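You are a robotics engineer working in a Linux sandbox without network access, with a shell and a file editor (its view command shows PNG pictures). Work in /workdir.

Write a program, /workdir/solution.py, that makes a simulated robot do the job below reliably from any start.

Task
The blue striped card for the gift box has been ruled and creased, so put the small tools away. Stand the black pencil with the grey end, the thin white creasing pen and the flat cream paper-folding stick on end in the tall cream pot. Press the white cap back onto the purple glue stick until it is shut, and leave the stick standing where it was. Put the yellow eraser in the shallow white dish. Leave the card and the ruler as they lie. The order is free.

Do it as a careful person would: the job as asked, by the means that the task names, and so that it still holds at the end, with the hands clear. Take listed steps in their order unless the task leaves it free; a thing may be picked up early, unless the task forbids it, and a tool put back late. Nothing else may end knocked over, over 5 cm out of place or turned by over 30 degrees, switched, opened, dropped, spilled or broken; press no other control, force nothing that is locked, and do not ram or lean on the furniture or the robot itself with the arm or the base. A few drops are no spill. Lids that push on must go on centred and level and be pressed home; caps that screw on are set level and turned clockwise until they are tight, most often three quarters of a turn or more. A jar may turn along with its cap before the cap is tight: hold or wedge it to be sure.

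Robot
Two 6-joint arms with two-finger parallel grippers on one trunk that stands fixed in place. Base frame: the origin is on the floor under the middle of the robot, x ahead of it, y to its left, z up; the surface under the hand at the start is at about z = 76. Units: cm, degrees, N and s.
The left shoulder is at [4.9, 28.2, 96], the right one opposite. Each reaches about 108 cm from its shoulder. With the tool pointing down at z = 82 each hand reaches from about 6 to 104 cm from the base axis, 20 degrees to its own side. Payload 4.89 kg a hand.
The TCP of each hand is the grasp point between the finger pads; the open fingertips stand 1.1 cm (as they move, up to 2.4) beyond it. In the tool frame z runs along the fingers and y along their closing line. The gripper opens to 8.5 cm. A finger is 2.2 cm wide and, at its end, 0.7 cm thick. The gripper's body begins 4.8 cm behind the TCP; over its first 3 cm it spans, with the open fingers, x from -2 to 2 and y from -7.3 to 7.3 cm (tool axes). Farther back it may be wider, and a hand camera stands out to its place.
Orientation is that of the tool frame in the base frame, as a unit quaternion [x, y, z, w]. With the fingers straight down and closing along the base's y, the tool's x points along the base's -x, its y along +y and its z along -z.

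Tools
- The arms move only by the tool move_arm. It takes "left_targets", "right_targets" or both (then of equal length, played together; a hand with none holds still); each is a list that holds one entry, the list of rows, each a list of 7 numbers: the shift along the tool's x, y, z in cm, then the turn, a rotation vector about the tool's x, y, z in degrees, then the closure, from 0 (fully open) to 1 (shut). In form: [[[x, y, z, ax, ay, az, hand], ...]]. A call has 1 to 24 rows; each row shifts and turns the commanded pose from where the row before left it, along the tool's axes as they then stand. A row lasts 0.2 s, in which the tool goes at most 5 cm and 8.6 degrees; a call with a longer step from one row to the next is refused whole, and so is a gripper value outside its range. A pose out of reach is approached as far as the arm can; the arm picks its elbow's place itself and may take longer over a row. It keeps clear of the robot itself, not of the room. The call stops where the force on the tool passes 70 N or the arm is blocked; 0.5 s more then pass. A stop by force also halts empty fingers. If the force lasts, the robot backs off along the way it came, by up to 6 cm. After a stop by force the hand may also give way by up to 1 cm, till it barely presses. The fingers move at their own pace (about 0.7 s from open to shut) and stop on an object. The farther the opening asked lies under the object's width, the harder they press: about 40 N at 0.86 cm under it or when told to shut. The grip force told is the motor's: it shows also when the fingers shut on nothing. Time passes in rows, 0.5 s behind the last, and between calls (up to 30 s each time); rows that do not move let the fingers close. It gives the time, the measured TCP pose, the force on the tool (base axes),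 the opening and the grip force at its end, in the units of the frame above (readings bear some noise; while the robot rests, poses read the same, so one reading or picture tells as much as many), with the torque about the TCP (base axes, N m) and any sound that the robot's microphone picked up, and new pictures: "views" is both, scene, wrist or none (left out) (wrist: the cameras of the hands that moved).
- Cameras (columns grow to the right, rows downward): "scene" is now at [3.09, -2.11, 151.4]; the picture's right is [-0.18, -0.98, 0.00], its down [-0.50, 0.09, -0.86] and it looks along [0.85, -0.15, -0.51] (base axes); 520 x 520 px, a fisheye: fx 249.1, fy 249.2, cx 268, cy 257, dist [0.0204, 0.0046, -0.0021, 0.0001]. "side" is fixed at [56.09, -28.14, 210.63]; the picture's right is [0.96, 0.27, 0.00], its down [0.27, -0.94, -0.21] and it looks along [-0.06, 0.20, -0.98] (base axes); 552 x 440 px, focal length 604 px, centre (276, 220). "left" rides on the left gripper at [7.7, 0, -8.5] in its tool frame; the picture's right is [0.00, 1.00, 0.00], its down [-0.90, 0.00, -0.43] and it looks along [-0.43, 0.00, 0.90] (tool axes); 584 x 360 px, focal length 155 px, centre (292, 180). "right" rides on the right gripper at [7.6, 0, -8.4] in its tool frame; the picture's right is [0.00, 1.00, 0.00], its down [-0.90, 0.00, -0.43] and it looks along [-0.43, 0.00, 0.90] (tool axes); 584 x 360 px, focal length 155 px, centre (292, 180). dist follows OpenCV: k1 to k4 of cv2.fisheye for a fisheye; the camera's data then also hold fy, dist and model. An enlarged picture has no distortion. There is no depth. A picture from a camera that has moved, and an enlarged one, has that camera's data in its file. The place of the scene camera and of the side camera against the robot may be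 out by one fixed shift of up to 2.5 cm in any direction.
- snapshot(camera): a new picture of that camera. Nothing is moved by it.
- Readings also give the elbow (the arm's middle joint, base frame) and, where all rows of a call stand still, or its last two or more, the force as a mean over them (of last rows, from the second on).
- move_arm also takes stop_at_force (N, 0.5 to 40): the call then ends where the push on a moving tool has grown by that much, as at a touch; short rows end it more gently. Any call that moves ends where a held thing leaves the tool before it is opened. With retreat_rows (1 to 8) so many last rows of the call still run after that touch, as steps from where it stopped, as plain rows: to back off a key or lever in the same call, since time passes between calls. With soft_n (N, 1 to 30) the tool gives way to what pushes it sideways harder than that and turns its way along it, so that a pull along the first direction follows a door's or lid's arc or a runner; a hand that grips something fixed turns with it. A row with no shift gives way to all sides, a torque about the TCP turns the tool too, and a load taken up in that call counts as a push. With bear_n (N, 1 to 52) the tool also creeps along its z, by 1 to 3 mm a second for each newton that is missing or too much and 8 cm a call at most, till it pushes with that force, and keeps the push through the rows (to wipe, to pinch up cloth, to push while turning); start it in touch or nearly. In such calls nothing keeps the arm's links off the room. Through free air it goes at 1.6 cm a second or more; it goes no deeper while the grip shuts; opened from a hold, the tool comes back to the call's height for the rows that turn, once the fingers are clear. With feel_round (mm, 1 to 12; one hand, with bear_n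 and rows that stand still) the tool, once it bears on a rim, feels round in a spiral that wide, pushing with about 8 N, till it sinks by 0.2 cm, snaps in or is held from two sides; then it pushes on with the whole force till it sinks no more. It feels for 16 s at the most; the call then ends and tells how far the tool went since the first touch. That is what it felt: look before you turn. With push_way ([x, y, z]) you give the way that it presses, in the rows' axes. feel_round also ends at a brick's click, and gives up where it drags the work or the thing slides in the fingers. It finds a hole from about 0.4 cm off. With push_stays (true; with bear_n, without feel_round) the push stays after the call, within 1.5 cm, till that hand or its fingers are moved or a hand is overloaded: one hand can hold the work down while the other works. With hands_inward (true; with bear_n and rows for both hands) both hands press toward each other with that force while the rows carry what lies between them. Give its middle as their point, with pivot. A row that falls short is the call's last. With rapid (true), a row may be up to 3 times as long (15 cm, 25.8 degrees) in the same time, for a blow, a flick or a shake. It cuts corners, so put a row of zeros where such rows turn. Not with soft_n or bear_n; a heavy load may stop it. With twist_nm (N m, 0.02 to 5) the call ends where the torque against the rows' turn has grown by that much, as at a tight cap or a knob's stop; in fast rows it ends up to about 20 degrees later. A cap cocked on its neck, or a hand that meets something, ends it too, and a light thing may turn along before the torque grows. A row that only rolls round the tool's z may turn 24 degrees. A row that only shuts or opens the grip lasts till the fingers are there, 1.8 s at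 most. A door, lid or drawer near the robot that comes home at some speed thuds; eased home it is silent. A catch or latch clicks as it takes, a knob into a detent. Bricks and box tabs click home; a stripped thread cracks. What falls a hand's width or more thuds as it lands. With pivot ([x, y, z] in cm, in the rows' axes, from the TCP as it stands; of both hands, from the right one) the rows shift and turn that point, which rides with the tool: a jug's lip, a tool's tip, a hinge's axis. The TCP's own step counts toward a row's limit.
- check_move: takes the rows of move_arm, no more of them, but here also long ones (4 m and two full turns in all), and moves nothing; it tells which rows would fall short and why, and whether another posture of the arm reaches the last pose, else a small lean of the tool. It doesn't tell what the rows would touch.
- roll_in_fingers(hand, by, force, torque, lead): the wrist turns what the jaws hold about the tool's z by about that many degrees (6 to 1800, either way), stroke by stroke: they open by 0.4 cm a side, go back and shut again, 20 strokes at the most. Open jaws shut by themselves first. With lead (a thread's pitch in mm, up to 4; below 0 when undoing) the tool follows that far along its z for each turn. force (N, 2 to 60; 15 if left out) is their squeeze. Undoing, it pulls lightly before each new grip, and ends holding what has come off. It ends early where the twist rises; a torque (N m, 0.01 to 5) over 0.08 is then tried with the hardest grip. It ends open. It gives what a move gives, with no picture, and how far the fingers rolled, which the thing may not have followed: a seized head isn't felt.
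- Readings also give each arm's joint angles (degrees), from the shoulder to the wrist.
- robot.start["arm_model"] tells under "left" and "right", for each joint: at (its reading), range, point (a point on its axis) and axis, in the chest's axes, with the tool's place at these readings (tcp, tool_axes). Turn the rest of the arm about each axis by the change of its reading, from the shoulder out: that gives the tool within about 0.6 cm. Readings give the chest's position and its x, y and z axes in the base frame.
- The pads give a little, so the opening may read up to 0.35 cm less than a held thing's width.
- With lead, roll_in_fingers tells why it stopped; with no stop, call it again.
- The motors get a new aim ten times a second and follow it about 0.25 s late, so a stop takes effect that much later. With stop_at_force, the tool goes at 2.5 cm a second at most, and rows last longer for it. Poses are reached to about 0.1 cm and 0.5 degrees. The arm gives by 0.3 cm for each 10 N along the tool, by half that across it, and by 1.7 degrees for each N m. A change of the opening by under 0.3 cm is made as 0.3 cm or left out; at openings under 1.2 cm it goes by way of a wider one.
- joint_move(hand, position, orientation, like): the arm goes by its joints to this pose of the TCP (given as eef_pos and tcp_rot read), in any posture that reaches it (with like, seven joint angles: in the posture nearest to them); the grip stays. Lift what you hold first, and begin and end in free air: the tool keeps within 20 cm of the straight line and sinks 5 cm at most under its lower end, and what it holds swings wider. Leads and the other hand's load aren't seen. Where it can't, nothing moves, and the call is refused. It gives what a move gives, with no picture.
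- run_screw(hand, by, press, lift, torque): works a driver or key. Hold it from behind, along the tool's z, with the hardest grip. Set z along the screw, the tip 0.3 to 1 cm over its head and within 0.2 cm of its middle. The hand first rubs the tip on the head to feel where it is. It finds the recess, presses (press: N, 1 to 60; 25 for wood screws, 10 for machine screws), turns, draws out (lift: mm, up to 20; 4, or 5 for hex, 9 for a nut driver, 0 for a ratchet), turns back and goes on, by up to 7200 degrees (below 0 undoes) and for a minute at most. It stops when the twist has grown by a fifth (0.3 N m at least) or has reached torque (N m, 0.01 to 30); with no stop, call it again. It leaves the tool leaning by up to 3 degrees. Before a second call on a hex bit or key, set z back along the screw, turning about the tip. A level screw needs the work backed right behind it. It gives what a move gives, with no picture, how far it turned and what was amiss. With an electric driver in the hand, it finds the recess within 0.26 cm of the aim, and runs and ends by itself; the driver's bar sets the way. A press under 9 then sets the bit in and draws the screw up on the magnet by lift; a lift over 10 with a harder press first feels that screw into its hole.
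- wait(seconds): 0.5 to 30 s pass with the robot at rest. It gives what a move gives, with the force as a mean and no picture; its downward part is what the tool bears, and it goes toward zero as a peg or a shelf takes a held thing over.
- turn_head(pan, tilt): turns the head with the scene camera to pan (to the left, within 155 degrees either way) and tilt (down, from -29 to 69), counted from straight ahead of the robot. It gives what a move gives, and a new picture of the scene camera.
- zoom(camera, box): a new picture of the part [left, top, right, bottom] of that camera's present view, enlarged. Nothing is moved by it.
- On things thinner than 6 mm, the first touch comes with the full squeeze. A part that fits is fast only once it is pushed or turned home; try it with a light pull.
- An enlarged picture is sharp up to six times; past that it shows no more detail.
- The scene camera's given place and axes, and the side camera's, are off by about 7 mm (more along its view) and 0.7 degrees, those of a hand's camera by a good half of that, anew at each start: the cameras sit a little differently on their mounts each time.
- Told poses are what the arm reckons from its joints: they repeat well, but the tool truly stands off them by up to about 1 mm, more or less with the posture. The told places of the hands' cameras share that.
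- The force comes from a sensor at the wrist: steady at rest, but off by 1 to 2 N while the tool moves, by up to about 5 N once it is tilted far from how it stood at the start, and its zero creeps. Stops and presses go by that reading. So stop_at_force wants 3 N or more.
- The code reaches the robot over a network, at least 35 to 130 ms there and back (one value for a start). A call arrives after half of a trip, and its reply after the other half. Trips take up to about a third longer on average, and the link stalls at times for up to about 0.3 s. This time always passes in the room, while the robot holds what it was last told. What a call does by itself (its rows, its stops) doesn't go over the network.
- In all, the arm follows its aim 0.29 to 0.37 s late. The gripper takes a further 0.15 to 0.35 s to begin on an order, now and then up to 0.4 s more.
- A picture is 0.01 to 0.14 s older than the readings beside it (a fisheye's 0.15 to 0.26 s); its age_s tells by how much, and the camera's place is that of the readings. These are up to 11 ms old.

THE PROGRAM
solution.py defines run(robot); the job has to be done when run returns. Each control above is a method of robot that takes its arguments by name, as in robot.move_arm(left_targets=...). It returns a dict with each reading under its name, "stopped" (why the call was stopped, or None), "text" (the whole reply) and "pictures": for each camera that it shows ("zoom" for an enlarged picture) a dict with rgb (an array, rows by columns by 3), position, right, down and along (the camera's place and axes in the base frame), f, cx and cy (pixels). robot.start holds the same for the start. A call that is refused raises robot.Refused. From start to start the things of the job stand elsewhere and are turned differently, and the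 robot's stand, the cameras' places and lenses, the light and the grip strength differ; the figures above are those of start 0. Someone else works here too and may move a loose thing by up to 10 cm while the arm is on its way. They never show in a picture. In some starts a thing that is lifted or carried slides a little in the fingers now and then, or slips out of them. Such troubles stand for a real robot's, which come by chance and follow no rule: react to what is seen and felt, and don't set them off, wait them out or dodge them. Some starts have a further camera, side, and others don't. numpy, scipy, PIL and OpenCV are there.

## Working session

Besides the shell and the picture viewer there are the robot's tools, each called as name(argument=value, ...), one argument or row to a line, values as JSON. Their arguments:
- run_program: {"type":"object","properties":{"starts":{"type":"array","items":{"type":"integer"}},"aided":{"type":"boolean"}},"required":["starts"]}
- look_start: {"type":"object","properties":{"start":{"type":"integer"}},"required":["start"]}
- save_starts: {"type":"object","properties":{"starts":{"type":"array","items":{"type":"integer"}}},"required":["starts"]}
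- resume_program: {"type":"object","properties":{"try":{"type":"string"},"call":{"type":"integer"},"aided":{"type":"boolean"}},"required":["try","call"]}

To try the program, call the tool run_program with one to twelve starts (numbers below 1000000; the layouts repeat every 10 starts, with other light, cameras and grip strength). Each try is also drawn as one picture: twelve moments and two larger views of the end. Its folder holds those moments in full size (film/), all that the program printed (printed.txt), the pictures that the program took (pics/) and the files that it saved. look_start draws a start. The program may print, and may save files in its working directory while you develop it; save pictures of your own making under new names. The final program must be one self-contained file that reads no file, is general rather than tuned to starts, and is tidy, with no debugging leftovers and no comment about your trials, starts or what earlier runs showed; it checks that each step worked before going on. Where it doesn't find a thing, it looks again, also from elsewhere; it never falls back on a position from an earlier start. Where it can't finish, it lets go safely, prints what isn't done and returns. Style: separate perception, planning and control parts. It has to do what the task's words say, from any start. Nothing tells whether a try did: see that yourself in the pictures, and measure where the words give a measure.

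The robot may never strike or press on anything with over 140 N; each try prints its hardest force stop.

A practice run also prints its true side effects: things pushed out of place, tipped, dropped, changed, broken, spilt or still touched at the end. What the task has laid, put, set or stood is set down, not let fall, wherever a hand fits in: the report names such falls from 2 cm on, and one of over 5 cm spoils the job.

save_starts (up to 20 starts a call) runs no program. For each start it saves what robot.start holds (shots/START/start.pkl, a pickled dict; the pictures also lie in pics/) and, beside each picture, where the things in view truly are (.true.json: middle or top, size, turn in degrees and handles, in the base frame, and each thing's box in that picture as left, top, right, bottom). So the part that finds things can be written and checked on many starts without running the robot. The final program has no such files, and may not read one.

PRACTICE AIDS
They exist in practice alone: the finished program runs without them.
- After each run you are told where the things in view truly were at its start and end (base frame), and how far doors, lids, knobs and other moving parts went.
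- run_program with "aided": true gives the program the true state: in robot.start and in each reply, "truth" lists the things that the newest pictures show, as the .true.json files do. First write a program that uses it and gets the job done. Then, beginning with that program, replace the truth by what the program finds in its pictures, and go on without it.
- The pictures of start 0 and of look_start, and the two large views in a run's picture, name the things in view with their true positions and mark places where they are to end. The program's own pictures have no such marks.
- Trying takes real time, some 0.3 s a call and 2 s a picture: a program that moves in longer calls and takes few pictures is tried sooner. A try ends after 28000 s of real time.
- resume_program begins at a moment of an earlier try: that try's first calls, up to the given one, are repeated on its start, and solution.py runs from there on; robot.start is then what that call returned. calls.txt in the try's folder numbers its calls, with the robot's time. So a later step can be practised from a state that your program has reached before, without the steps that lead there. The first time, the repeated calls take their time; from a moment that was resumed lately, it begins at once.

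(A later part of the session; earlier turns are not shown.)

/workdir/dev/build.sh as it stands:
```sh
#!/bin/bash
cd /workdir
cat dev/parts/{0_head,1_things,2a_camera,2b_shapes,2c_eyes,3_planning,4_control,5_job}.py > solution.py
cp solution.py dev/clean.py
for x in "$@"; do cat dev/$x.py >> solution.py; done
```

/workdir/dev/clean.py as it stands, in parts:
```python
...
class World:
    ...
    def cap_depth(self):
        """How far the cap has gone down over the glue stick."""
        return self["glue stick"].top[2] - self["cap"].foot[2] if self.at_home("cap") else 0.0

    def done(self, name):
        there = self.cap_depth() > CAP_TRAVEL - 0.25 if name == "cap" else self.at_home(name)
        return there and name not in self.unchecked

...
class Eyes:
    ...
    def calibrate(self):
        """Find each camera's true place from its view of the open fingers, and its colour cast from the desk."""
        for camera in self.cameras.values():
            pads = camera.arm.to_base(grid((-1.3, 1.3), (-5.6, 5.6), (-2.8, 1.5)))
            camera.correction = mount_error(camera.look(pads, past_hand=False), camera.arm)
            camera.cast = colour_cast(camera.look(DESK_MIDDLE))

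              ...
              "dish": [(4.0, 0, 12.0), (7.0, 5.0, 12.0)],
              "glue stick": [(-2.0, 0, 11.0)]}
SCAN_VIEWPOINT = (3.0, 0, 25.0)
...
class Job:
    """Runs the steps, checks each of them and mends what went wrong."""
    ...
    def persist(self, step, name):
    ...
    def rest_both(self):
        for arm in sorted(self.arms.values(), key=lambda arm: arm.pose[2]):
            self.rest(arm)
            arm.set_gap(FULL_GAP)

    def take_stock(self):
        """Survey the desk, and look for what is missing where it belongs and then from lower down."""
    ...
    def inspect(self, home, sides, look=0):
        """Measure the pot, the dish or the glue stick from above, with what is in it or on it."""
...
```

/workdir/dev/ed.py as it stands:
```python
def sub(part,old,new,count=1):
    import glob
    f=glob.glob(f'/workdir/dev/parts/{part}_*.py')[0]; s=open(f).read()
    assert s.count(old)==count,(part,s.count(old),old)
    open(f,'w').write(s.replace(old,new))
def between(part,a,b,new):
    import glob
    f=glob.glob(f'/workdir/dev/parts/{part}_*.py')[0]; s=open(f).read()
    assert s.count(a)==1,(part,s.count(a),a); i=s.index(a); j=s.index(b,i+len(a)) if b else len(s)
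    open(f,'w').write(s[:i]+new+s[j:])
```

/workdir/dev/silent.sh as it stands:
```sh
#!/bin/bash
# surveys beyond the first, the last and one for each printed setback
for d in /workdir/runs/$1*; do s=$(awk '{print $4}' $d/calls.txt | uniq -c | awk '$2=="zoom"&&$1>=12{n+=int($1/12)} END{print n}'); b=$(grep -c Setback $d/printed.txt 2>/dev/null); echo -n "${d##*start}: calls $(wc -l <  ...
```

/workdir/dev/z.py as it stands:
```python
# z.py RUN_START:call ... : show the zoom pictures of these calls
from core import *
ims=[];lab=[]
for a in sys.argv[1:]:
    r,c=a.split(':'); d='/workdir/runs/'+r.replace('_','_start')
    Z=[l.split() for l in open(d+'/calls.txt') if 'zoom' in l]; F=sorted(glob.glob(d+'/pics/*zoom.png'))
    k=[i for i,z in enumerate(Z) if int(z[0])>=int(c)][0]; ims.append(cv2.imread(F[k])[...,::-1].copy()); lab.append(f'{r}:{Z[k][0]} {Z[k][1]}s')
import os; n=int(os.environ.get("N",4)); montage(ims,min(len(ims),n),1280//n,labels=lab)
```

run_program(
  starts=[3000,3101,3202,3303,3404,3505,3606,3707,3808,3909],
)

```text
start 3000: the program ran to its end; ended at 314 s after 212 calls; force stops 0; side effects: none; picture: runs/030_start3000/film.png
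truly, at the start (base frame, cm): graphite pencil middle [72.1, 27.5, 76.4], turned -134.0 degrees; brush pot middle [47.7, 2.2, 80.5], turned -115.0 degrees; creasing pen middle [81.0, -9.4, 76.5], turned -104.0 degrees; paper burnisher middle [70.7, -11.5, 76.3], turned 72.0 degrees; glue stick middle [40.9, -3.5, 79.7], turned 127.0 degrees; eraser middle [66.6, 2.6, 76.5], turned -148.0 degrees; bead dish middle [51.9, -30.7, 77.9], turned 5.0 degrees; gift tag middle [67.0, -26.0, 76.0], its own corners [[62.3, -23.4, 76.0], [62.8, -29.4, 76.0], [71.7, -28.6, 76.0], [71.2, -22.6, 76.0]], 100% lying open; glue stick cap middle [48.0, 10.0, 77.2], turned -90.0 degrees; gift tag middle [66.5, -35.5, 76.0], its own corners [[62.4, -32.0, 76.0], [61.7, -37.9, 76.0], [70.6, -39.0, 76.0], [71.3, -33.1, 76.0]], 100% lying open
truly, at the end (base frame, cm): graphite pencil middle [49.4, 3.5, 83.7], turned 162.0 degrees; brush pot middle [47.7, 2.2, 80.5], turned -114.0 degrees; creasing pen middle [48.2, 0.6, 82.6], turned 171.0 degrees; paper burnisher middle [48.8, 2.2, 82.8], turned 171.0 degrees; glue stick middle [40.9, -3.5, 79.7], turned 130.0 degrees; eraser middle [51.6, -30.6, 77.2], turned -150.0 degrees; bead dish middle [51.9, -30.7, 77.9], turned 5.0 degrees
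truly, parts that move: ink pad lid turns from 0 (shut) to 150 (open) degrees: -0 at the start, -0 to -0 on the way, -0 at the end

start 3101: the program ran to its end; ended at 299 s after 200 calls; force stops 0; side effects: none; picture: runs/030_start3101/film.png
truly, at the start (base frame, cm): graphite pencil middle [89.7, 9.3, 76.4], turned -60.0 degrees; brush pot middle [50.3, -13.2, 80.5], turned -79.0 degrees; creasing pen middle [75.2, -10.0, 76.5], turned 127.0 degrees; paper burnisher middle [77.6, -24.3, 76.3], turned 95.0 degrees; glue stick middle [43.4, -2.5, 79.7], turned -59.0 degrees; eraser middle [71.6, -28.5, 76.5], turned -144.0 degrees; bead dish middle [55.9, -41.8, 77.9], turned -54.0 degrees; glue stick cap middle [48.0, 0.0, 77.2], turned -90.0 degrees; bonbon charm middle [70.4, 29.0, 76.3], turned -117.0 degrees; striped card middle [77.5, 10.5, 76.0], its own corners [[62.5, 21.4, 76.0], [62.3, 0.0, 76.0], [92.0, -0.4, 76.0], [92.2, 21.1, 76.0]], 100% lying open; gift tag middle [67.0, -36.0, 76.0], its own corners [[62.3, -33.4, 76.0], [62.8, -39.4, 76.0], [71.7, -38.6, 76.0], [71.2, -32.6, 76.0]], 100% lying open; gift tag middle [66.5, -45.5, 76.0], its own corners [[62.4, -42.0, 76.0], [61.7, -47.9, 76.0], [70.6, -49.0, 76.0], [71.3, -43.1, 76.0]], 100% lying open
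truly, at the end (base frame, cm): graphite pencil middle [52.0, -12.5, 83.4], turned 150.0 degrees; brush pot middle [50.3, -13.2, 80.5], turned -79.0 degrees; creasing pen middle [50.5, -15.2, 83.0], turned 159.0 degrees; paper burnisher middle [51.3, -13.7, 82.8], turned 151.0 degrees; glue stick middle [43.4, -2.5, 79.7], turned -62.0 degrees; eraser middle [55.5, -42.0, 77.4], turned -150.0 degrees; bead dish middle [55.9, -41.8, 77.9], turned -54.0 degrees
truly, parts that move: ink pad lid turns from 0 (shut) to 150 (open) degrees: -0 at the start, -0 to -0 on the way, -0 at the end

start 3202: the program ran to its end; ended at 335 s after 209 calls; force stops 0; side effects: none; picture: runs/030_start3202/film.png
truly, at the start (base frame, cm): graphite pencil middle [69.1, 11.5, 76.4], turned -179.0 degrees; brush pot middle [44.4, 3.3, 80.5], turned 15.0 degrees; creasing pen middle [66.5, -18.2, 76.5], turned 0.0 degrees; paper burnisher middle [75.0, -25.8, 76.3], turned -153.0 degrees; glue stick middle [66.1, 16.1, 79.7], turned -162.0 degrees; eraser middle [78.3, -5.8, 76.5], turned -88.0 degrees; bead dish middle [62.3, -38.1, 77.9], turned 15.0 degrees; glue stick cap middle [53.0, 0.0, 77.2], turned -90.0 degrees; bonbon charm middle [75.4, 29.0, 76.3], turned -117.0 degrees; gift tag middle [72.0, -36.0, 76.0], its own corners [[67.2, -33.4, 76.0], [67.8, -39.4, 76.0], [76.7, -38.6, 76.0], [76.2, -32.6, 76.0]], 100% lying open
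truly, at the end (base frame, cm): graphite pencil middle [44.2, 4.6, 83.4], turned -135.0 degrees; brush pot middle [44.4, 3.3, 80.5], turned 15.0 degrees; creasing pen middle [45.5, 1.9, 82.9], turned -178.0 degrees; paper burnisher middle [45.6, 3.6, 83.0], turned 175.0 degrees; glue stick middle [66.1, 16.0, 79.7], turned -162.0 degrees; eraser middle [61.9, -37.9, 77.2], turned -90.0 degrees; bead dish middle [62.3, -38.1, 77.9], turned 15.0 degrees
truly, parts that move: ink pad lid turns from 0 (shut) to 150 (open) degrees: -0 at the start, -0 to -0 on the way, -0 at the end

start 3303: the program ran to its end; ended at 332 s after 215 calls; force stops 0; side effects: none; picture: runs/030_start3303/film.png
truly, at the start (base frame, cm): graphite pencil middle [76.5, 29.2, 76.4], turned 158.0 degrees; brush pot middle [50.1, -4.9, 80.5], turned -156.0 degrees; creasing pen middle [64.8, -13.9, 76.5], turned -45.0 degrees; paper burnisher middle [70.3, 6.3, 76.3], turned 10.0 degrees; glue stick middle [55.5, 21.1, 79.7], turned -47.0 degrees; eraser middle [88.9, -8.7, 76.5], turned 43.0 degrees; bead dish middle [53.1, -36.3, 77.9], turned 126.0 degrees; bonbon charm middle [70.4, 39.0, 76.3], turned -117.0 degrees; gift tag middle [67.0, -26.0, 76.0], its own corners [[62.3, -23.4, 76.0], [62.8, -29.4, 76.0], [71.7, -28.6, 76.0], [71.2, -22.6, 76.0]], 100% lying open; striped card middle [77.5, 20.4, 76.0], its own corners [[62.5, 31.4, 76.0], [62.3, 10.0, 76.0], [92.0, 9.6, 76.0], [92.2, 31.1, 76.0]], 100% lying open; gift tag middle [66.5, -35.5, 76.0], its own corners [[62.4, -32.0, 76.0], [61.7, -37.9, 76.0], [70.6, -39.0, 76.0], [71.3, -33.1, 76.0]], 100% lying open; red paper middle [71.0, 60.0, 76.0], its own corners [[63.0, 66.9, 76.0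], [64.1, 52.0, 76.0], [79.0, 53.0, 76.0], [78.0, 68.0, 76.0]], 100% lying open; wooden star middle [82.4, -28.0, 76.2], turned -90.0 degrees; star stamp middle [79.0, -38.0, 79.0], turned -98.0 degrees; navy pencil middle [92.8, 45.6, 76.3], turned -151.0 degrees; ink pad lid middle [67.4, -48.0, 77.7], turned to -0.0 degrees (shut 0.0, open 150.0)
truly, at the end (base frame, cm): graphite pencil middle [50.8, -6.0, 83.1], turned 138.0 degrees; brush pot middle [50.1, -4.9, 80.5], turned -156.0 degrees; creasing pen middle [49.5, -7.0, 83.2], turned -146.0 degrees; paper burnisher middle [51.7, -5.0, 83.3], turned -2.0 degrees; glue stick middle [55.4, 21.0, 79.7], turned -46.0 degrees; eraser middle [52.7, -35.8, 77.2], turned 30.0 degrees; bead dish middle [53.1, -36.3, 77.9], turned 126.0 degrees
truly, parts that move: ink pad lid turns from 0 (shut) to 150 (open) degrees: -0 at the start, -0 to -0 on the way, -0 at the end

start 3404: the program ran to its end; ended at 323 s after 214 calls; force stops 0; side effects: none; picture: runs/030_start3404/film.png
truly, at the start (base frame, cm): graphite pencil middle [79.6, 11.2, 76.4], turned 147.0 degrees; brush pot middle [54.9, 9.3, 80.5], turned 45.0 degrees; creasing pen middle [72.7, -13.8, 76.5], turned 173.0 degrees; paper burnisher middle [73.0, -21.0, 76.3], turned 25.0 degrees; glue stick middle [65.9, 1.1, 79.7], turned 112.0 degrees; eraser middle [86.0, -16.3, 76.5], turned -42.0 degrees; bead dish middle [42.6, -26.5, 77.9], turned 47.0 degrees; glue stick cap middle [48.0, 5.0, 77.2], turned -90.0 degrees; gift tag middle [67.0, -31.0, 76.0], its own corners [[62.2, -28.4, 76.0], [62.8, -34.4, 76.0], [71.7, -33.6, 76.0], [71.2, -27.6, 76.0]], 100% lying open; gift tag middle [66.5, -40.5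, 76.0], its own corners [[62.4, -37.0, 76.0], [61.7, -42.9, 76.0], [70.6, -44.0, 76.0], [71.3, -38.1, 76.0]], 100% lying open
truly, at the end (base frame, cm): graphite pencil middle [53.5, 9.9, 83.4], turned 133.0 degrees; brush pot middle [54.9, 9.3, 80.5], turned 46.0 degrees; creasing pen middle [56.2, 10.6, 82.9], turned -81.0 degrees; paper burnisher middle [54.5, 10.7, 83.1], turned 97.0 degrees; glue stick middle [65.9, 1.2, 79.7], turned 115.0 degrees; eraser middle [42.6, -26.5, 77.2], turned -30.0 degrees; bead dish middle [42.6, -26.5, 77.9], turned 47.0 degrees
truly, parts that move: ink pad lid turns from 0 (shut) to 150 (open) degrees: -0 at the start, -0 to -0 on the way, -0 at the end

start 3505: the program ran to its end; ended at 320 s after 218 calls; force stops 0; side effects: none; picture: runs/030_start3505/film.png
truly, at the start (base frame, cm): graphite pencil middle [74.1, 15.9, 76.4], turned 157.0 degrees; brush pot middle [66.2, -24.9, 80.5], turned 78.0 degrees; creasing pen middle [75.2, -36.2, 76.5], turned -80.0 degrees; paper burnisher middle [75.7, -11.2, 76.3], turned -159.0 degrees; glue stick middle [61.1, -2.5, 79.7], turned -138.0 degrees; eraser middle [65.9, -9.5, 76.5], turned 75.0 degrees; bead dish middle [41.7, -13.1, 77.9], turned -38.0 degrees; gift tag middle [66.5, -45.5, 76.0], its own corners [[62.4, -42.0, 76.0], [61.7, -47.9, 76.0], [70.6, -49.0, 76.0], [71.3, -43.1, 76.0]], 100% lying open; gift tag middle [67.0, -36.0, 76.0], its own corners [[62.3, -33.4, 76.0], [62.8, -39.4, 76.0], [71.7, -38.6, 76.0], [71.2, -32.6, 76.0]], 100% lying open; star stamp middle [79.0, -48.0, 79.0], turned -98.0 degrees; ink pad lid middle [67.4, -58.0, 77.7], turned to -0.0 degrees (shut 0.0, open 150.0); ink pad middle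 [67.5, -58.0, 76.7], turned -90.0 degrees; wooden star middle [82.4, -38.0, 76.2], turned -90.0 degrees; bonbon charm middle [70.4, 29.0, 76.3], turned -117.0 degrees; glue stick cap middle [48.0, 0.0, 77.2], turned -90.0 degrees; gold paint pan middle [82.0, -58.0, 76.5], turned -90.0 degrees
truly, at the end (base frame, cm): graphite pencil middle [68.4, -24.3, 83.8], turned 131.0 degrees; brush pot middle [66.2, -24.9, 80.5], turned 78.0 degrees; creasing pen middle [65.3, -26.1, 83.2], turned -106.0 degrees; paper burnisher middle [67.2, -25.3, 82.9], turned 151.0 degrees; glue stick middle [61.1, -2.4, 79.7], turned -136.0 degrees; eraser middle [41.8, -13.2, 77.2], turned 75.0 degrees; bead dish middle [41.7, -13.1, 77.9], turned -37.0 degrees
truly, parts that move: ink pad lid turns from 0 (shut) to 150 (open) degrees: -0 at the start, -0 to -0 on the way, -0 at the end

start 3606: the program ran to its end; ended at 377 s after 253 calls; force stops 0; side effects: none; picture: runs/030_start3606/film.png
truly, at the start (base frame, cm): graphite pencil middle [69.9, 15.9, 76.4], turned 106.0 degrees; brush pot middle [53.9, 12.3, 80.5], turned 102.0 degrees; creasing pen middle [69.6, -15.8, 76.5], turned 40.0 degrees; paper burnisher middle [73.7, -2.6, 76.3], turned -36.0 degrees; glue stick middle [37.2, 14.9, 79.7], turned 36.0 degrees; eraser middle [84.1, -32.0, 76.5], turned -101.0 degrees; bead dish middle [56.0, -8.4, 77.9], turned 3.0 degrees; star stamp middle [74.0, -43.0, 79.0], turned -98.0 degrees; gift tag middle [62.0, -31.0, 76.0], its own corners [[57.2, -28.4, 76.0], [57.8, -34.4, 76.0], [66.7, -33.6, 76.0], [66.2, -27.6, 76.0]], 100% lying open; gift tag middle [61.5, -40.5, 76.0], its own corners [[57.4, -37.0, 76.0], [56.7,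 -42.9, 76.0], [65.6, -44.0, 76.0], [66.3, -38.1, 76.0]], 100% lying open; wooden star middle [77.4, -33.0, 76.2], turned -90.0 degrees; bonbon charm middle [65.4, 34.0, 76.3], turned -117.0 degrees; ink pad lid middle [62.4, -53.0, 77.7], turned to -0.0 degrees (shut 0.0, open 150.0); ink pad middle [62.5, -53.0, 76.7], turned -90.0 degrees; striped card middle [72.5, 15.4, 76.0], its own corners [[57.5, 26.4, 76.0], [57.3, 5.0, 76.0], [87.0, 4.6, 76.0], [87.2, 26.1, 76.0]], 100% lying open; gold paint pan middle [77.0, -53.0, 76.5], turned -90.0 degrees
truly, at the end (base frame, cm): graphite pencil middle [54.2, 14.3, 83.7], turned -155.0 degrees; brush pot middle [53.9, 12.3, 80.5], turned 102.0 degrees; creasing pen middle [55.7, 11.7, 82.9], turned -147.0 degrees; paper burnisher middle [54.7, 13.0, 82.9], turned -149.0 degrees; glue stick middle [37.2, 15.0, 79.7], turned 37.0 degrees; eraser middle [55.6, -8.0, 77.4], turned -106.0 degrees; bead dish middle [56.0, -8.4, 77.9], turned 3.0 degrees
truly, parts that move: ink pad lid turns from 0 (shut) to 150 (open) degrees: -0 at the start, -0 to -0 on the way, -0 at the end
Setback with the folding stick: the fingers did not close on the folding stick.

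start 3707: the program ran to its end; ended at 351 s after 216 calls; force stops 0; side effects: none; picture: runs/030_start3707/film.png
truly, at the start (base frame, cm): graphite pencil middle [81.7, 7.0, 76.4], turned -158.0 degrees; brush pot middle [40.9, -2.7, 80.5], turned -136.0 degrees; creasing pen middle [54.9, -6.6, 76.5], turned -69.0 degrees; paper burnisher middle [57.1, -22.7, 76.3], turned -160.0 degrees; glue stick middle [41.2, 34.7, 79.7], turned 105.0 degrees; eraser middle [77.1, -21.3, 76.5], turned 97.0 degrees; bead dish middle [42.4, -26.1, 77.9], turned 172.0 degrees; glue stick cap middle [43.0, 5.0, 77.2], turned -90.0 degrees; gift tag middle [62.0, -31.0, 76.0], its own corners [[57.2, -28.4, 76.0], [57.8, -34.4, 76.0], [66.7, -33.6, 76.0], [66.2, -27.6, 76.0]], 100% lying open; striped card middle [72.5, 15.4, 76.0], its own corners [[57.5, 26.4, 76.0], [57.3, 5.0, 76.0], [87.0, 4.6, 76.0], [87.2, 26.1, 76.0]], 100% lying open; bonbon charm middle [65.4, 34.0, 76.3], turned -117.0 degrees; gift tag middle [61.5, -40.5, 76.0], its own corners [[57.4, -37.0, 76.0], [56.7, -42.9, 76.0], [65.6, -44.0, 76.0], [66.3, -38.1, 76.0]], 100% lying open; wooden star middle [77.4, -33.0, 76.2], turned -90.0 degrees; star stamp middle [74.0, -43.0, 79.0], turned -98.0 degrees; wrapped sweet middle [88.5, -24.5, 76.6], turned -105.0 degrees; bonbon charm middle [84.3, -6.0, 76.3], turned -144.0 degrees
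truly, at the end (base frame, cm): graphite pencil middle [41.3, -4.6, 83.6], turned -29.0 degrees; brush pot middle [40.9, -2.7, 80.5], turned -136.0 degrees; creasing pen middle [42.0, -4.0, 83.0], turned 0.0 degrees; paper burnisher middle [42.1, -2.4, 82.9], turned 171.0 degrees; glue stick middle [41.2, 34.8, 79.7], turned 107.0 degrees; eraser middle [42.3, -26.2, 77.2], turned 105.0 degrees; bead dish middle [42.4, -26.1, 77.9], turned 172.0 degrees
truly, parts that move: ink pad lid turns from 0 (shut) to 150 (open) degrees: -0 at the start, -0 to -0 on the way, -0 at the end; spare drawer slides from 0 (shut) to 90 (open) mm: 0 at the start, 0 to 0 on the way, 0 at the end

start 3808: the program ran to its end; ended at 315 s after 203 calls; force stops 0; side effects: none; picture: runs/030_start3808/film.png
truly, at the start (base frame, cm): graphite pencil middle [66.0, 22.8, 76.4], turned 170.0 degrees; brush pot middle [47.9, -6.8, 80.5], turned 55.0 degrees; creasing pen middle [64.3, -5.4, 76.5], turned -101.0 degrees; paper burnisher middle [74.2, -17.7, 76.3], turned 85.0 degrees; glue stick middle [42.7, 29.3, 79.7], turned 169.0 degrees; eraser middle [71.0, 6.3, 76.5], turned -15.0 degrees; bead dish middle [42.0, -32.8, 77.9], turned 151.0 degrees; gift tag middle [67.0, -26.0, 76.0], its own corners [[62.3, -23.4, 76.0], [62.8, -29.4, 76.0], [71.7, -28.6, 76.0], [71.2, -22.6, 76.0]], 100% lying open; bonbon charm middle [70.4, 39.0, 76.3], turned -117.0 degrees; gift tag middle [66.5, -35.5, 76.0], its own corners [[62.4, -32.0, 76.0], [61.7, -37.9, 76.0], [70.6, -39.0, 76.0], [71.3, -33.1, 76.0]], 100% lying open; striped card middle [77.5, 20.4, 76.0], its own corners [[62.5, 31.4, 76.0], [62.3, 10.0, 76.0], [92.0, 9.6, 76.0], [92.2, 31.1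, 76.0]], 100% lying open; wooden star middle [82.4, -28.0, 76.2], turned -90.0 degrees; star stamp middle [79.0, -38.0, 79.0], turned -98.0 degrees; glue stick cap middle [48.0, 10.0, 77.2], turned -90.0 degrees; ink pad lid middle [67.4, -48.0, 77.7], turned to -0.0 degrees (shut 0.0, open 150.0); ink pad middle [67.5, -48.0, 76.7], turned -90.0 degrees
truly, at the end (base frame, cm): graphite pencil middle [48.4, -8.7, 83.6], turned 156.0 degrees; brush pot middle [47.9, -6.8, 80.5], turned 55.0 degrees; creasing pen middle [46.8, -5.5, 82.7], turned 18.0 degrees; paper burnisher middle [48.9, -7.4, 82.9], turned -28.0 degrees; glue stick middle [42.8, 29.4, 79.7], turned 167.0 degrees; eraser middle [41.6, -32.7, 77.2], turned -15.0 degrees; bead dish middle [42.0, -32.8, 77.9], turned 151.0 degrees; glue stick cap middle [42.8, 29.4, 83.1], turned -136.0 degrees
truly, parts that move: ink pad lid turns from 0 (shut) to 150 (open) degrees: -0 at the start, -0 to -0 on the way, -0 at the end

start 3909: the program ran to its end; ended at 786 s after 449 calls; force stops 0; side effects: none; picture: runs/030_start3909/film.png
truly, at the start (base frame, cm): graphite pencil middle [64.8, 0.5, 76.4], turned 4.0 degrees; brush pot middle [43.3, -33.4, 80.5], turned -141.0 degrees; creasing pen middle [64.7, -11.6, 76.5], turned -63.0 degrees; paper burnisher middle [72.0, -23.0, 76.3], turned -82.0 degrees; glue stick middle [56.0, 6.9, 79.7], turned 168.0 degrees; eraser middle [69.5, -34.0, 76.5], turned -112.0 degrees; bead dish middle [38.0, -16.2, 77.9], turned -98.0 degrees; striped card middle [72.5, 10.5, 76.0], its own corners [[57.5, 21.4, 76.0], [57.3, 0.0, 76.0], [87.0, -0.4, 76.0], [87.2, 21.1, 76.0]], 100% lying open; glue stick cap middle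 [43.0, 0.0, 77.2], turned -90.0 degrees; bonbon charm middle [65.4, 29.0, 76.3], turned -117.0 degrees; gift tag middle [61.5, -45.5, 76.0], its own corners [[57.4, -42.0, 76.0], [56.7, -47.9, 76.0], [65.6, -49.0, 76.0], [66.3, -43.1, 76.0]], 100% lying open; gift tag middle [62.0, -36.0, 76.0], its own corners [[57.3, -33.4, 76.0], [57.8, -39.4, 76.0], [66.7, -38.6, 76.0], [66.2, -32.6, 76.0]], 100% lying open; starfish charm middle [84.0, -6.4, 76.4], turned -90.0 degrees; star stamp middle [74.0, -48.0, 79.0], turned -98.0 degrees; ink pad lid middle [62.4, -58.0, 77.7], turned to -0.0 degrees (shut 0.0, open 150.0); ink pad middle [62.5, -58.0, 76.7], turned -90.0 degrees
truly, at the end (base frame, cm): graphite pencil middle [44.7, -35.0, 83.8], turned -103.0 degrees; brush pot middle [43.3, -33.4, 80.5], turned -141.0 degrees; creasing pen middle [43.9, -35.2, 83.0], turned 53.0 degrees; paper burnisher middle [42.7, -34.4, 82.9], turned -121.0 degrees; glue stick middle [56.0, 6.9, 79.7], turned 166.0 degrees; eraser middle [37.6, -16.2, 77.2], turned -120.0 degrees; bead dish middle [38.0, -16.2, 77.9], turned -98.0 degrees
truly, parts that move: ink pad lid turns from 0 (shut) to 150 (open) degrees: -0 at the start, -0 to -0 on the way, -0 at the end
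Setback with the cap: the cap does not show at the glue stick.
Setback with the cap: the cap cannot be made out from close by.
Setback with the cap: there is no way to grasp the cap.
Setback with the cap: the cap cannot be made out from close by.
Setback with the cap: there is no way to grasp the cap.
Setback with the cap: there is no way to grasp the cap.
Setback with the cap: the cap cannot be made out from close by.
Not done: the cap is not home on the glue stick.
```

```bash
cd /workdir/dev; export OMP_NUM_THREADS=1 OPENBLAS_NUM_THREADS=1; cp ../solution.py final_v3.py; cp -r parts parts_v5; ./silent.sh 030; python capcheck.py 030; cat > seq.sh <<'E'
#!/bin/bash
sed -n "${2:-1},${3:-999}p" /workdir/runs/${1/_/_start}/calls.txt | awk '{k=$4; if(k==prev){n++} else {if(prev!="")printf "%s%d ", first, n; first=$1""substr($4,1,1); n=1; prev=k}} END{print first""n}'
E
chmod +x seq.sh; ./seq.sh 030_3909 1 150; ./seq.sh 030_3606 90 150
```

```text
3000: calls 212 setbacks 0 extra 0; 3101: calls 200 setbacks 0 extra 0; 3202: calls 209 setbacks 0 extra 0; 3303: calls 215 setbacks 0 extra 0; 3404: calls 214 setbacks 0 extra 0; 3505: calls 218 setbacks 0 extra 0; 3606: calls 253 setbacks 1 extra 0; 3707: calls 216 setbacks 0 extra 0; 3808: calls 203 setbacks 0 extra 0; 3909: calls 449 setbacks 7 extra 2; 
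['3000 z83.00 0.5', '3101 z83.24 0.7', '3202 z83.03 0.7', '3303 z83.05 0.7', '3404 z83.48 0.7', '3505 z82.70 0.7', '3606 z82.75 0.7', '3707 z83.28 0.8', '3808 z83.26 0.8', '3909 z82.93 0.4']
['3000 z82.94 0.5', '3101 z83.15 0.7', '3202 z83.01 0.6', '3303 z83.19 0.6', '3404 z83.00 0.7', '3505 z83.04 0.8', '3606 z83.19 0.6', '3707 z83.10 0.7', '3808 z83.11 0.7', '3909 z82.89 0.6']
1m4 5z4 9m2 11z12 23m1 24z3 27m1 28z5 33m5 38z4 42m1 43z3 46m9 55z2 57m4 61z1 62m1 63z2 65m4 69z12 81m2 83z2 85m1 86z4 90m2 92z3 95m1 96z6 102m3 105z12 117m1 118z2 120m2 122z4 126m3 129z12 141m1 142z2 144m2 146z1 147m1 148z2 150m1
90z2 92m1 93z4 97m1 98z4 102m11 113z12 125m1 126z2 128m1 129z1 130m2 132z3 135m1 136z4 140m6 146z5
```

View /workdir/dev/a.png

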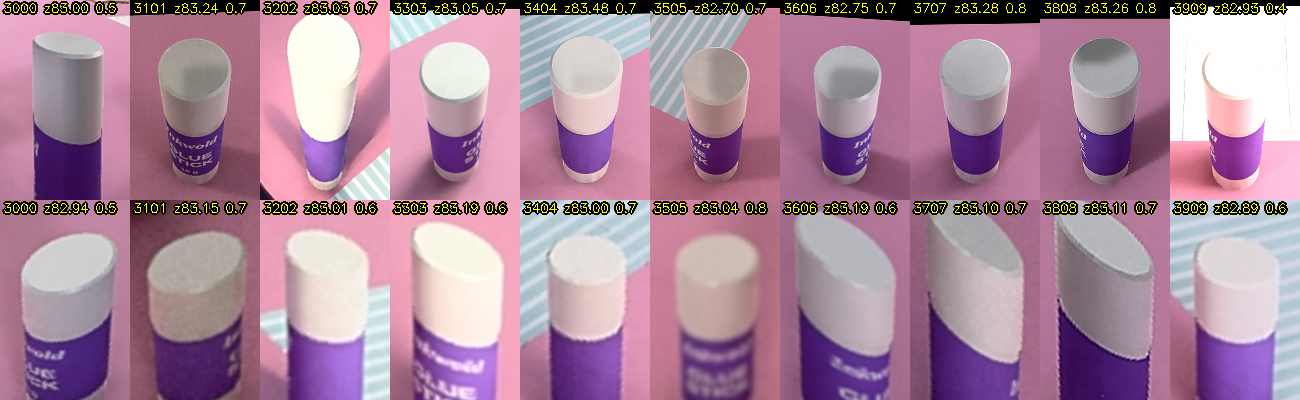

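```bash
cd /workdir/dev; export OMP_NUM_THREADS=1 OPENBLAS_NUM_THREADS=1; sed -n 101,113p ../runs/030_start3606/calls.txt | tr '\n' ';'; echo; for r in 028_2000 028_2101; do cut -c1-80 ../runs/${r/_/_start}/printed.txt; ./seq.sh $r 55 190; done; python z.py 030_3606:96 030_3606:101 030_3606:134 030_3606:139
```

```text
101 127.1 s zoom;102 130.3 s move_arm;103 132.7 s move_arm;104 133.5 s move_arm;105 135.3 s move_arm;106 137.4 s move_arm;107 139.4 s move_arm;108 143.1 s move_arm;109 146.7 s move_arm;110 147.5 s move_arm;111 149.3 s move_arm;112 150.6 s move_arm;113 150.6 s zoom;
Setback with the folding stick: the right arm stopped: stopped in row 4 (right h
Setback with the folding stick: the fingers did not close on the folding stick.
55z2 57m9 66z2 68m4 72z1 73m1 74z2 76m1 77z3 80m5 85z3 88m1 89z1 90m2 92z1 93m2 95z1 96m1 97z2 99m1 100z3 103m1 104z3 107m6 113z4 117m7 124z12 136m1 137z2 139m1 140z1 141m1 142z2 144m9 153z12 165m1 166z2 168m1 169z1 170m1 171z2 173m6 179z4 183m2 185z3 188m3
Setback with the eraser: the fingers did not close on the eraser.
Setback with the folding stick: the right arm stopped: stopped in row 1 (right h
55z2 57m4 61z1 62m1 63z2 65m1 66z3 69m9 78z12 90m1 91z3 94m1 95z4 99m5 104z3 107m1 108z1 109m2 111z1 112m2 114z1 115m1 116z2 118m1 119z1 120m1 121z2 123m6 129z5 134m7 141z12 153m1 154z2 156m1 157z1 158m2 160z2 162m6 168z4 172m2 174z3 177m3 180z1 181m2 183z1 184m1 185z2 187m1 188z1 189m1 190z1
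```

View /workdir/dev/a.png

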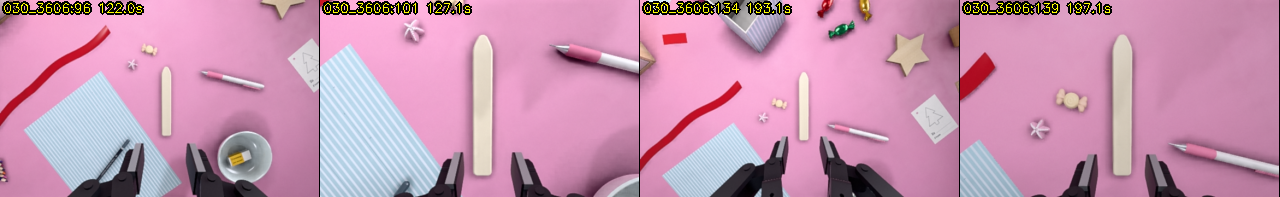

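```bash
cd /workdir/dev; python - <<'E'
from ed import *
sub('5','"glue stick": [(-2.0, 0, 11.0)]}','"glue stick": [(-2.0, 0, 11.0), (7.0, 9.5, 11.0), (7.0, -9.5, 11.0)]}')
E
cat > sides.py <<'E'


# practice only: look at the open and at the shut glue stick from every viewpoint
def cap_only(job):
    job.rest_both(); job.eyes.calibrate(); job.take_stock()
    cap=job.world.things.pop('cap')
    for look in range(3):
        job.inspect('glue stick',job.arms,look); SPY.say('OPEN',look,job.world.things.pop('cap',None) is not None)
    job.world.things['cap']=cap
    job.persist(job.shut_glue,'cap')
    for look in range(3):
        job.world.things.pop('cap',None); job.inspect('glue stick',job.arms,look); SPY.say('SHUT',look,job.world.done('cap'),round(job.world.cap_depth(),2))
Job.run=cap_only
E
./build.sh spy sides; grep -n "^CAP_TRAVEL" parts/*
```

```text
parts/1_things.py:35:CAP_TRAVEL = 1.6
```

run_program(
  starts=[3909,3202,414,416,3000],
  aided=true,
)

```text
start 3909: the program ran to its end; ended at 129 s after 84 calls; force stops 0; side effects: none; picture: runs/031_start3909/film.png
truly, at the start (base frame, cm): graphite pencil middle [64.8, 0.5, 76.4], turned 4.0 degrees; brush pot middle [43.3, -33.4, 80.5], turned -141.0 degrees; creasing pen middle [64.7, -11.6, 76.5], turned -63.0 degrees; paper burnisher middle [72.0, -23.0, 76.3], turned -82.0 degrees; glue stick middle [56.0, 6.9, 79.7], turned 168.0 degrees; eraser middle [69.5, -34.0, 76.5], turned -112.0 degrees; bead dish middle [38.0, -16.2, 77.9], turned -98.0 degrees; striped card middle [72.5, 10.5, 76.0], its own corners [[57.5, 21.4, 76.0], [57.3, 0.0, 76.0], [87.0, -0.4, 76.0], [87.2, 21.1, 76.0]], 100% lying open; glue stick cap middle [43.0, 0.0, 77.2], turned -90.0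 degrees; bonbon charm middle [65.4, 29.0, 76.3], turned -117.0 degrees; gift tag middle [61.5, -45.5, 76.0], its own corners [[57.4, -42.0, 76.0], [56.7, -47.9, 76.0], [65.6, -49.0, 76.0], [66.3, -43.1, 76.0]], 100% lying open; gift tag middle [62.0, -36.0, 76.0], its own corners [[57.3, -33.4, 76.0], [57.8, -39.4, 76.0], [66.7, -38.6, 76.0], [66.2, -32.6, 76.0]], 100% lying open; starfish charm middle [84.0, -6.4, 76.4], turned -90.0 degrees; star stamp middle [74.0, -48.0, 79.0], turned -98.0 degrees; ink pad lid middle [62.4, -58.0, 77.7], turned to -0.0 degrees (shut 0.0, open 150.0); ink pad middle [62.5, -58.0, 76.7], turned -90.0 degrees
truly, at the end (base frame, cm): graphite pencil middle [64.8, 0.5, 76.4], turned 4.0 degrees; brush pot middle [43.3, -33.4, 80.5], turned -141.0 degrees; creasing pen middle [64.7, -11.6, 76.5], turned -63.0 degrees; paper burnisher middle [72.0, -23.0, 76.3], turned -82.0 degrees; glue stick middle [56.0, 6.9, 79.7], turned 169.0 degrees; eraser middle [69.5, -34.0, 76.5], turned -112.0 degrees; bead dish middle [38.0, -16.2, 77.9], turned -98.0 degrees
truly, parts that move: ink pad lid turns from 0 (shut) to 150 (open) degrees: -0 at the start, -0 to -0 on the way, -0 at the end

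start 3202: the program ran to its end; ended at 143 s after 97 calls; force stops 0; side effects: none; picture: runs/031_start3202/film.png
truly, at the start (base frame, cm): graphite pencil middle [69.1, 11.5, 76.4], turned -179.0 degrees; brush pot middle [44.4, 3.3, 80.5], turned 15.0 degrees; creasing pen middle [66.5, -18.2, 76.5], turned 0.0 degrees; paper burnisher middle [75.0, -25.8, 76.3], turned -153.0 degrees; glue stick middle [66.1, 16.1, 79.7], turned -162.0 degrees; eraser middle [78.3, -5.8, 76.5], turned -88.0 degrees; bead dish middle [62.3, -38.1, 77.9], turned 15.0 degrees; glue stick cap middle [53.0, 0.0, 77.2], turned -90.0 degrees; bonbon charm middle [75.4, 29.0, 76.3], turned -117.0 degrees; gift tag middle [72.0, -36.0, 76.0], its own corners [[67.2, -33.4, 76.0], [67.8, -39.4, 76.0], [76.7, -38.6, 76.0], [76.2, -32.6, 76.0]], 100% lying open
truly, at the end (base frame, cm): graphite pencil middle [69.1, 11.5, 76.4], turned -179.0 degrees; brush pot middle [44.4, 3.3, 80.5], turned 15.0 degrees; creasing pen middle [66.5, -18.2, 76.5], turned 0.0 degrees; paper burnisher middle [75.0, -25.8, 76.3], turned -153.0 degrees; glue stick middle [65.9, 16.0, 79.7], turned -162.0 degrees; eraser middle [78.3, -5.8, 76.5], turned -88.0 degrees; bead dish middle [62.3, -38.1, 77.9], turned 15.0 degrees

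start 414: the program ran to its end; ended at 118 s after 87 calls; force stops 0; side effects: none; picture: runs/031_start414/film.png
truly, at the start (base frame, cm): graphite pencil middle [79.6, 11.2, 76.4], turned 147.0 degrees; brush pot middle [54.9, 9.3, 80.5], turned 45.0 degrees; creasing pen middle [72.7, -13.8, 76.5], turned 173.0 degrees; paper burnisher middle [73.0, -21.0, 76.3], turned 25.0 degrees; glue stick middle [65.9, 1.1, 79.7], turned 112.0 degrees; eraser middle [86.0, -16.3, 76.5], turned -42.0 degrees; bead dish middle [42.6, -26.5, 77.9], turned 47.0 degrees; gift tag middle [67.0, -31.0, 76.0], its own corners [[62.2, -28.4, 76.0], [62.8, -34.4, 76.0], [71.7, -33.6, 76.0], [71.2, -27.6, 76.0]], 100% lying open; gift tag middle [66.5, -40.5, 76.0], its own corners [[62.4, -37.0, 76.0], [61.7, -42.9, 76.0], [70.6, -44.0, 76.0], [71.3, -38.1, 76.0]], 100% lying open; glue stick cap middle [48.0, 5.0, 77.2], turned -90.0 degrees; star stamp middle [79.0, -43.0, 79.0], turned -98.0 degrees; ink pad lid middle [67.4, -53.0, 77.7], turned to -0.0 degrees (shut 0.0, open 150.0); wooden star middle [82.4, -33.0, 76.2], turned -90.0 degrees; ink pad middle [67.5, -53.0, 76.7], turned -90.0 degrees; striped card middle [77.5, 15.4, 76.0], its own corners [[62.5, 26.4, 76.0], [62.3, 5.0, 76.0], [92.0, 4.6, 76.0], [92.2, 26.1, 76.0]], 100% lying open; bonbon charm middle [70.4, 34.0, 76.3], turned -117.0 degrees
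truly, at the end (base frame, cm): graphite pencil middle [79.6, 11.2, 76.4], turned 147.0 degrees; brush pot middle [54.9, 9.3, 80.5], turned 45.0 degrees; creasing pen middle [72.7, -13.8, 76.5], turned 173.0 degrees; paper burnisher middle [73.0, -21.0, 76.3], turned 25.0 degrees; glue stick middle [65.9, 1.1, 79.7], turned 114.0 degrees; eraser middle [86.0, -16.3, 76.5], turned -42.0 degrees; bead dish middle [42.6, -26.5, 77.9], turned 47.0 degrees
truly, parts that move: ink pad lid turns from 0 (shut) to 150 (open) degrees: -0 at the start, -0 to -0 on the way, -0 at the end

start 416: the program ran to its end; ended at 116 s after 87 calls; force stops 0; side effects: none; picture: runs/031_start416/film.png
truly, at the start (base frame, cm): graphite pencil middle [69.9, 15.9, 76.4], turned 106.0 degrees; brush pot middle [53.9, 12.3, 80.5], turned 102.0 degrees; creasing pen middle [69.6, -15.8, 76.5], turned 40.0 degrees; paper burnisher middle [73.7, -2.6, 76.3], turned -36.0 degrees; glue stick middle [37.2, 14.9, 79.7], turned 36.0 degrees; eraser middle [84.1, -32.0, 76.5], turned -101.0 degrees; bead dish middle [56.0, -8.4, 77.9], turned 3.0 degrees; bonbon charm middle [65.4, 34.0, 76.3], turned -117.0 degrees; striped card middle [72.5, 15.4, 76.0], its own corners [[57.5, 26.4, 76.0], [57.3, 5.0, 76.0], [87.0, 4.6, 76.0], [87.2, 26.1, 76.0]], 100% lying open; glue stick cap middle [43.0, 5.0, 77.2], turned -90.0 degrees; gift tag middle [62.0, -31.0, 76.0], its own corners [[57.2, -28.4, 76.0], [57.8, -34.4, 76.0], [66.7, -33.6, 76.0], [66.2, -27.6, 76.0]], 100% lying open; red paper middle [66.0, 55.0, 76.0], its own corners [[58.0, 61.9, 76.0], [59.1, 47.0, 76.0], [74.0, 48.0, 76.0], [73.0, 63.0, 76.0]], 100% lying open
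truly, at the end (base frame, cm): graphite pencil middle [69.9, 15.9, 76.4], turned 106.0 degrees; brush pot middle [53.9, 12.3, 80.5], turned 102.0 degrees; creasing pen middle [69.6, -15.8, 76.5], turned 40.0 degrees; paper burnisher middle [73.7, -2.6, 76.3], turned -36.0 degrees; glue stick middle [37.2, 14.9, 79.7], turned 37.0 degrees; eraser middle [84.1, -32.0, 76.5], turned -101.0 degrees; bead dish middle [56.0, -8.4, 77.9], turned 3.0 degrees

start 3000: the program ran to its end; ended at 116 s after 90 calls; force stops 0; side effects: none; picture: runs/031_start3000/film.png
truly, at the start (base frame, cm): graphite pencil middle [72.1, 27.5, 76.4], turned -134.0 degrees; brush pot middle [47.7, 2.2, 80.5], turned -115.0 degrees; creasing pen middle [81.0, -9.4, 76.5], turned -104.0 degrees; paper burnisher middle [70.7, -11.5, 76.3], turned 72.0 degrees; glue stick middle [40.9, -3.5, 79.7], turned 127.0 degrees; eraser middle [66.6, 2.6, 76.5], turned -148.0 degrees; bead dish middle [51.9, -30.7, 77.9], turned 5.0 degrees; gift tag middle [67.0, -26.0, 76.0], its own corners [[62.3, -23.4, 76.0], [62.8, -29.4, 76.0], [71.7, -28.6, 76.0], [71.2, -22.6, 76.0]], 100% lying open; glue stick cap middle [48.0, 10.0, 77.2], turned -90.0 degrees; gift tag middle [66.5, -35.5, 76.0], its own corners [[62.4, -32.0, 76.0], [61.7, -37.9, 76.0], [70.6, -39.0, 76.0], [71.3, -33.1, 76.0]], 100% lying open
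truly, at the end (base frame, cm): graphite pencil middle [72.1, 27.5, 76.4], turned -134.0 degrees; brush pot middle [47.7, 2.2, 80.5], turned -115.0 degrees; creasing pen middle [81.0, -9.4, 76.5], turned -104.0 degrees; paper burnisher middle [70.7, -11.5, 76.3], turned 72.0 degrees; glue stick middle [40.9, -3.6, 79.7], turned 126.0 degrees; eraser middle [66.6, 2.6, 76.5], turned -148.0 degrees; bead dish middle [51.9, -30.7, 77.9], turned 5.0 degrees
truly, parts that move: ink pad lid turns from 0 (shut) to 150 (open) degrees: -0 at the start, -0 to -0 on the way, -0 at the end
```

```bash
cd /workdir/dev; ./build.sh; for r in ../runs/031*; do echo $r; grep "fit_on_stick\|OPEN\|SHUT\|Setback\|CRASH\|Giving" $r/printed.txt | sed -E 's/^ *[0-9]+ +[0-9.]+ +//; s/fit_on_stick -> ([0-9.]+).*/\1/' | cut -c1-90 | tr '\n' '|'; echo; done
```

```text
../runs/031_start3000
fit_on_stick  -> 0.45 <cap [40.53 -3.54 83.  ] [-0.41 -0.01  0.91] err [ -7.47 -13.54   5.|OPEN 0 False|fit_on_stick  -> 0.43 <cap [41.05 -3.99 82.98] [ 0.01 -0.37  0.93] err [ -6.95 -13.99   5.|OPEN 1 False|fit_on_stick  -> 0.48 <cap [41.18 -3.06 83.03] [0.1  0.39 0.92] err [ -6.82 -13.06   5.83]|OPEN 2 False|fit_on_stick  -> 0.80 <cap [41.04 -3.83 83.12] [-0.    0.01  1.  ] err [ 0.14 -0.23  0.02]|fit_on_stick  -> 0.81 <cap [41.06 -3.85 83.13] [-0.01  0.01  1.  ] err [ 0.16 -0.25  0.03]|SHUT 0 True 1.52|fit_on_stick  -> 0.81 <cap [41.14 -3.75 83.11] [-0.    0.01  1.  ] err [ 0.24 -0.15  0.01]|SHUT 1 True 1.54|fit_on_stick  -> 0.81 <cap [41.11 -3.73 83.11] [-0.01  0.01  1.  ] err [ 0.21 -0.13  0.01]|SHUT 2 True 1.54|
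../runs/031_start3202
fit_on_stick  -> 0.59 <cap [65.59 16.01 83.06] [-0.41 -0.07  0.91] err [12.59 16.01  5.86]|OPEN 0 True|fit_on_stick  -> 0.43 <cap [66.06 15.49 83.36] [-0.04 -0.51  0.86] err [13.06 15.49  6.16]|OPEN 1 False|fit_on_stick  -> 0.49 <cap [66.13 16.58 83.  ] [0.06 0.4  0.91] err(stale) [13.13 16.58  5|OPEN 2 False|fit_on_stick  -> 0.75 <cap [65.94 15.96 83.02] [0.02 0.   1.  ] err [ 0.04 -0.04 -0.08]> (|fit_on_stick  -> 0.71 <cap [65.96 15.95 83.04] [ 0. -0.  1.] err [ 0.06 -0.05 -0.06]> (0.2|SHUT 0 True 1.61|fit_on_stick  -> 0.65 <cap [65.94 15.99 83.04] [-0.    0.01  1.  ] err [ 0.04 -0.01 -0.06]|SHUT 1 True 1.61|fit_on_stick  -> 0.75 <cap [65.92 15.98 83.12] [ 0. -0.  1.] err [ 0.02 -0.02  0.02]> (0.2|SHUT 2 True 1.53|
../runs/031_start3909
fit_on_stick  -> 0.63 <cap [55.48  6.84 82.98] [-0.4  -0.07  0.91] err [12.48  6.84  5.78]|OPEN 0 True|fit_on_stick  -> 0.40 <cap [55.94  6.33 83.14] [ 0.01 -0.47  0.88] err [12.94  6.33  5.94]|OPEN 1 False|fit_on_stick  -> 0.46 <cap [56.17  7.38 82.97] [0.09 0.38 0.92] err [13.17  7.38  5.77] BI|OPEN 2 False|fit_on_stick  -> 0.44 <cap [55.97  6.91 83.06] [ 0.   -0.02  1.  ] err [-0.03  0.01 -0.04]|fit_on_stick  -> 0.59 <cap [55.92  6.93 83.13] [-0. -0.  1.] err [-0.08  0.03  0.03]> (0.2|fit_on_stick  -> 0.40 <cap [55.92  6.94 83.11] [-0.01 -0.02  1.  ] err [-0.08  0.04  0.01]|SHUT 0 False 0.0|fit_on_stick  -> 0.80 <cap [55.9   6.94 83.04] [0.01 0.   1.  ] err [-0.1   0.04 -0.06]> (|SHUT 1 True 1.61|fit_on_stick  -> 0.70 <cap [55.99  6.88 83.03] [ 0.   -0.01  1.  ] err [-0.01 -0.02 -0.07]|SHUT 2 True 1.62|
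../runs/031_start414
fit_on_stick  -> 0.52 <cap [65.44  0.91 83.03] [-0.38 -0.11  0.92] err [17.44 -4.09  5.83]|OPEN 0 False|fit_on_stick  -> 0.52 <cap [65.79  0.65 82.98] [-0.13 -0.38  0.91] err [17.79 -4.35  5.78]|OPEN 1 False|fit_on_stick  -> 0.47 <cap [65.68  1.56 83.01] [-0.15  0.37  0.92] err [17.68 -3.44  5.81]|OPEN 2 False|fit_on_stick  -> 0.84 <cap [65.92  1.04 83.08] [ 0.01 -0.    1.  ] err [ 0.02 -0.06 -0.02]|fit_on_stick  -> 0.77 <cap [65.9   1.01 83.1 ] [ 0.01 -0.01  1.  ] err [-0.   -0.09  0.  ]|SHUT 0 True 1.55|fit_on_stick  -> 0.61 <cap [65.94  1.09 83.03] [0.01 0.01 1.  ] err [ 0.04 -0.01 -0.07]> (|SHUT 1 True 1.62|fit_on_stick  -> 0.80 <cap [65.86  1.06 83.06] [ 0.01 -0.02  1.  ] err [-0.04 -0.04 -0.04]|SHUT 2 True 1.59|
../runs/031_start416
fit_on_stick  -> 0.52 <cap [36.67 14.72 83.03] [-0.41 -0.11  0.91] err [-6.33  9.72  5.83]|OPEN 0 False|fit_on_stick  -> 0.47 <cap [37.03 14.3  83.11] [-0.1  -0.43  0.9 ] err [-5.97  9.3   5.91]|OPEN 1 False|fit_on_stick  -> 0.45 <cap [37.   15.32 83.14] [-0.14  0.41  0.9 ] err [-6.   10.32  5.94]|OPEN 2 False|fit_on_stick  -> 0.79 <cap [37.32 14.88 83.05] [0.01 0.02 1.  ] err [ 0.12 -0.02 -0.05]> (|fit_on_stick  -> 0.77 <cap [37.3  14.86 83.04] [0.01 0.01 1.  ] err [ 0.1  -0.04 -0.06]> (|SHUT 0 True 1.61|fit_on_stick  -> 0.70 <cap [37.24 14.84 83.04] [-0.    0.02  1.  ] err [ 0.04 -0.06 -0.06]|SHUT 1 True 1.61|fit_on_stick  -> 0.67 <cap [37.31 14.82 83.12] [-0.  0.  1.] err [ 0.11 -0.08  0.02]> (0.2|SHUT 2 True 1.53|
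```

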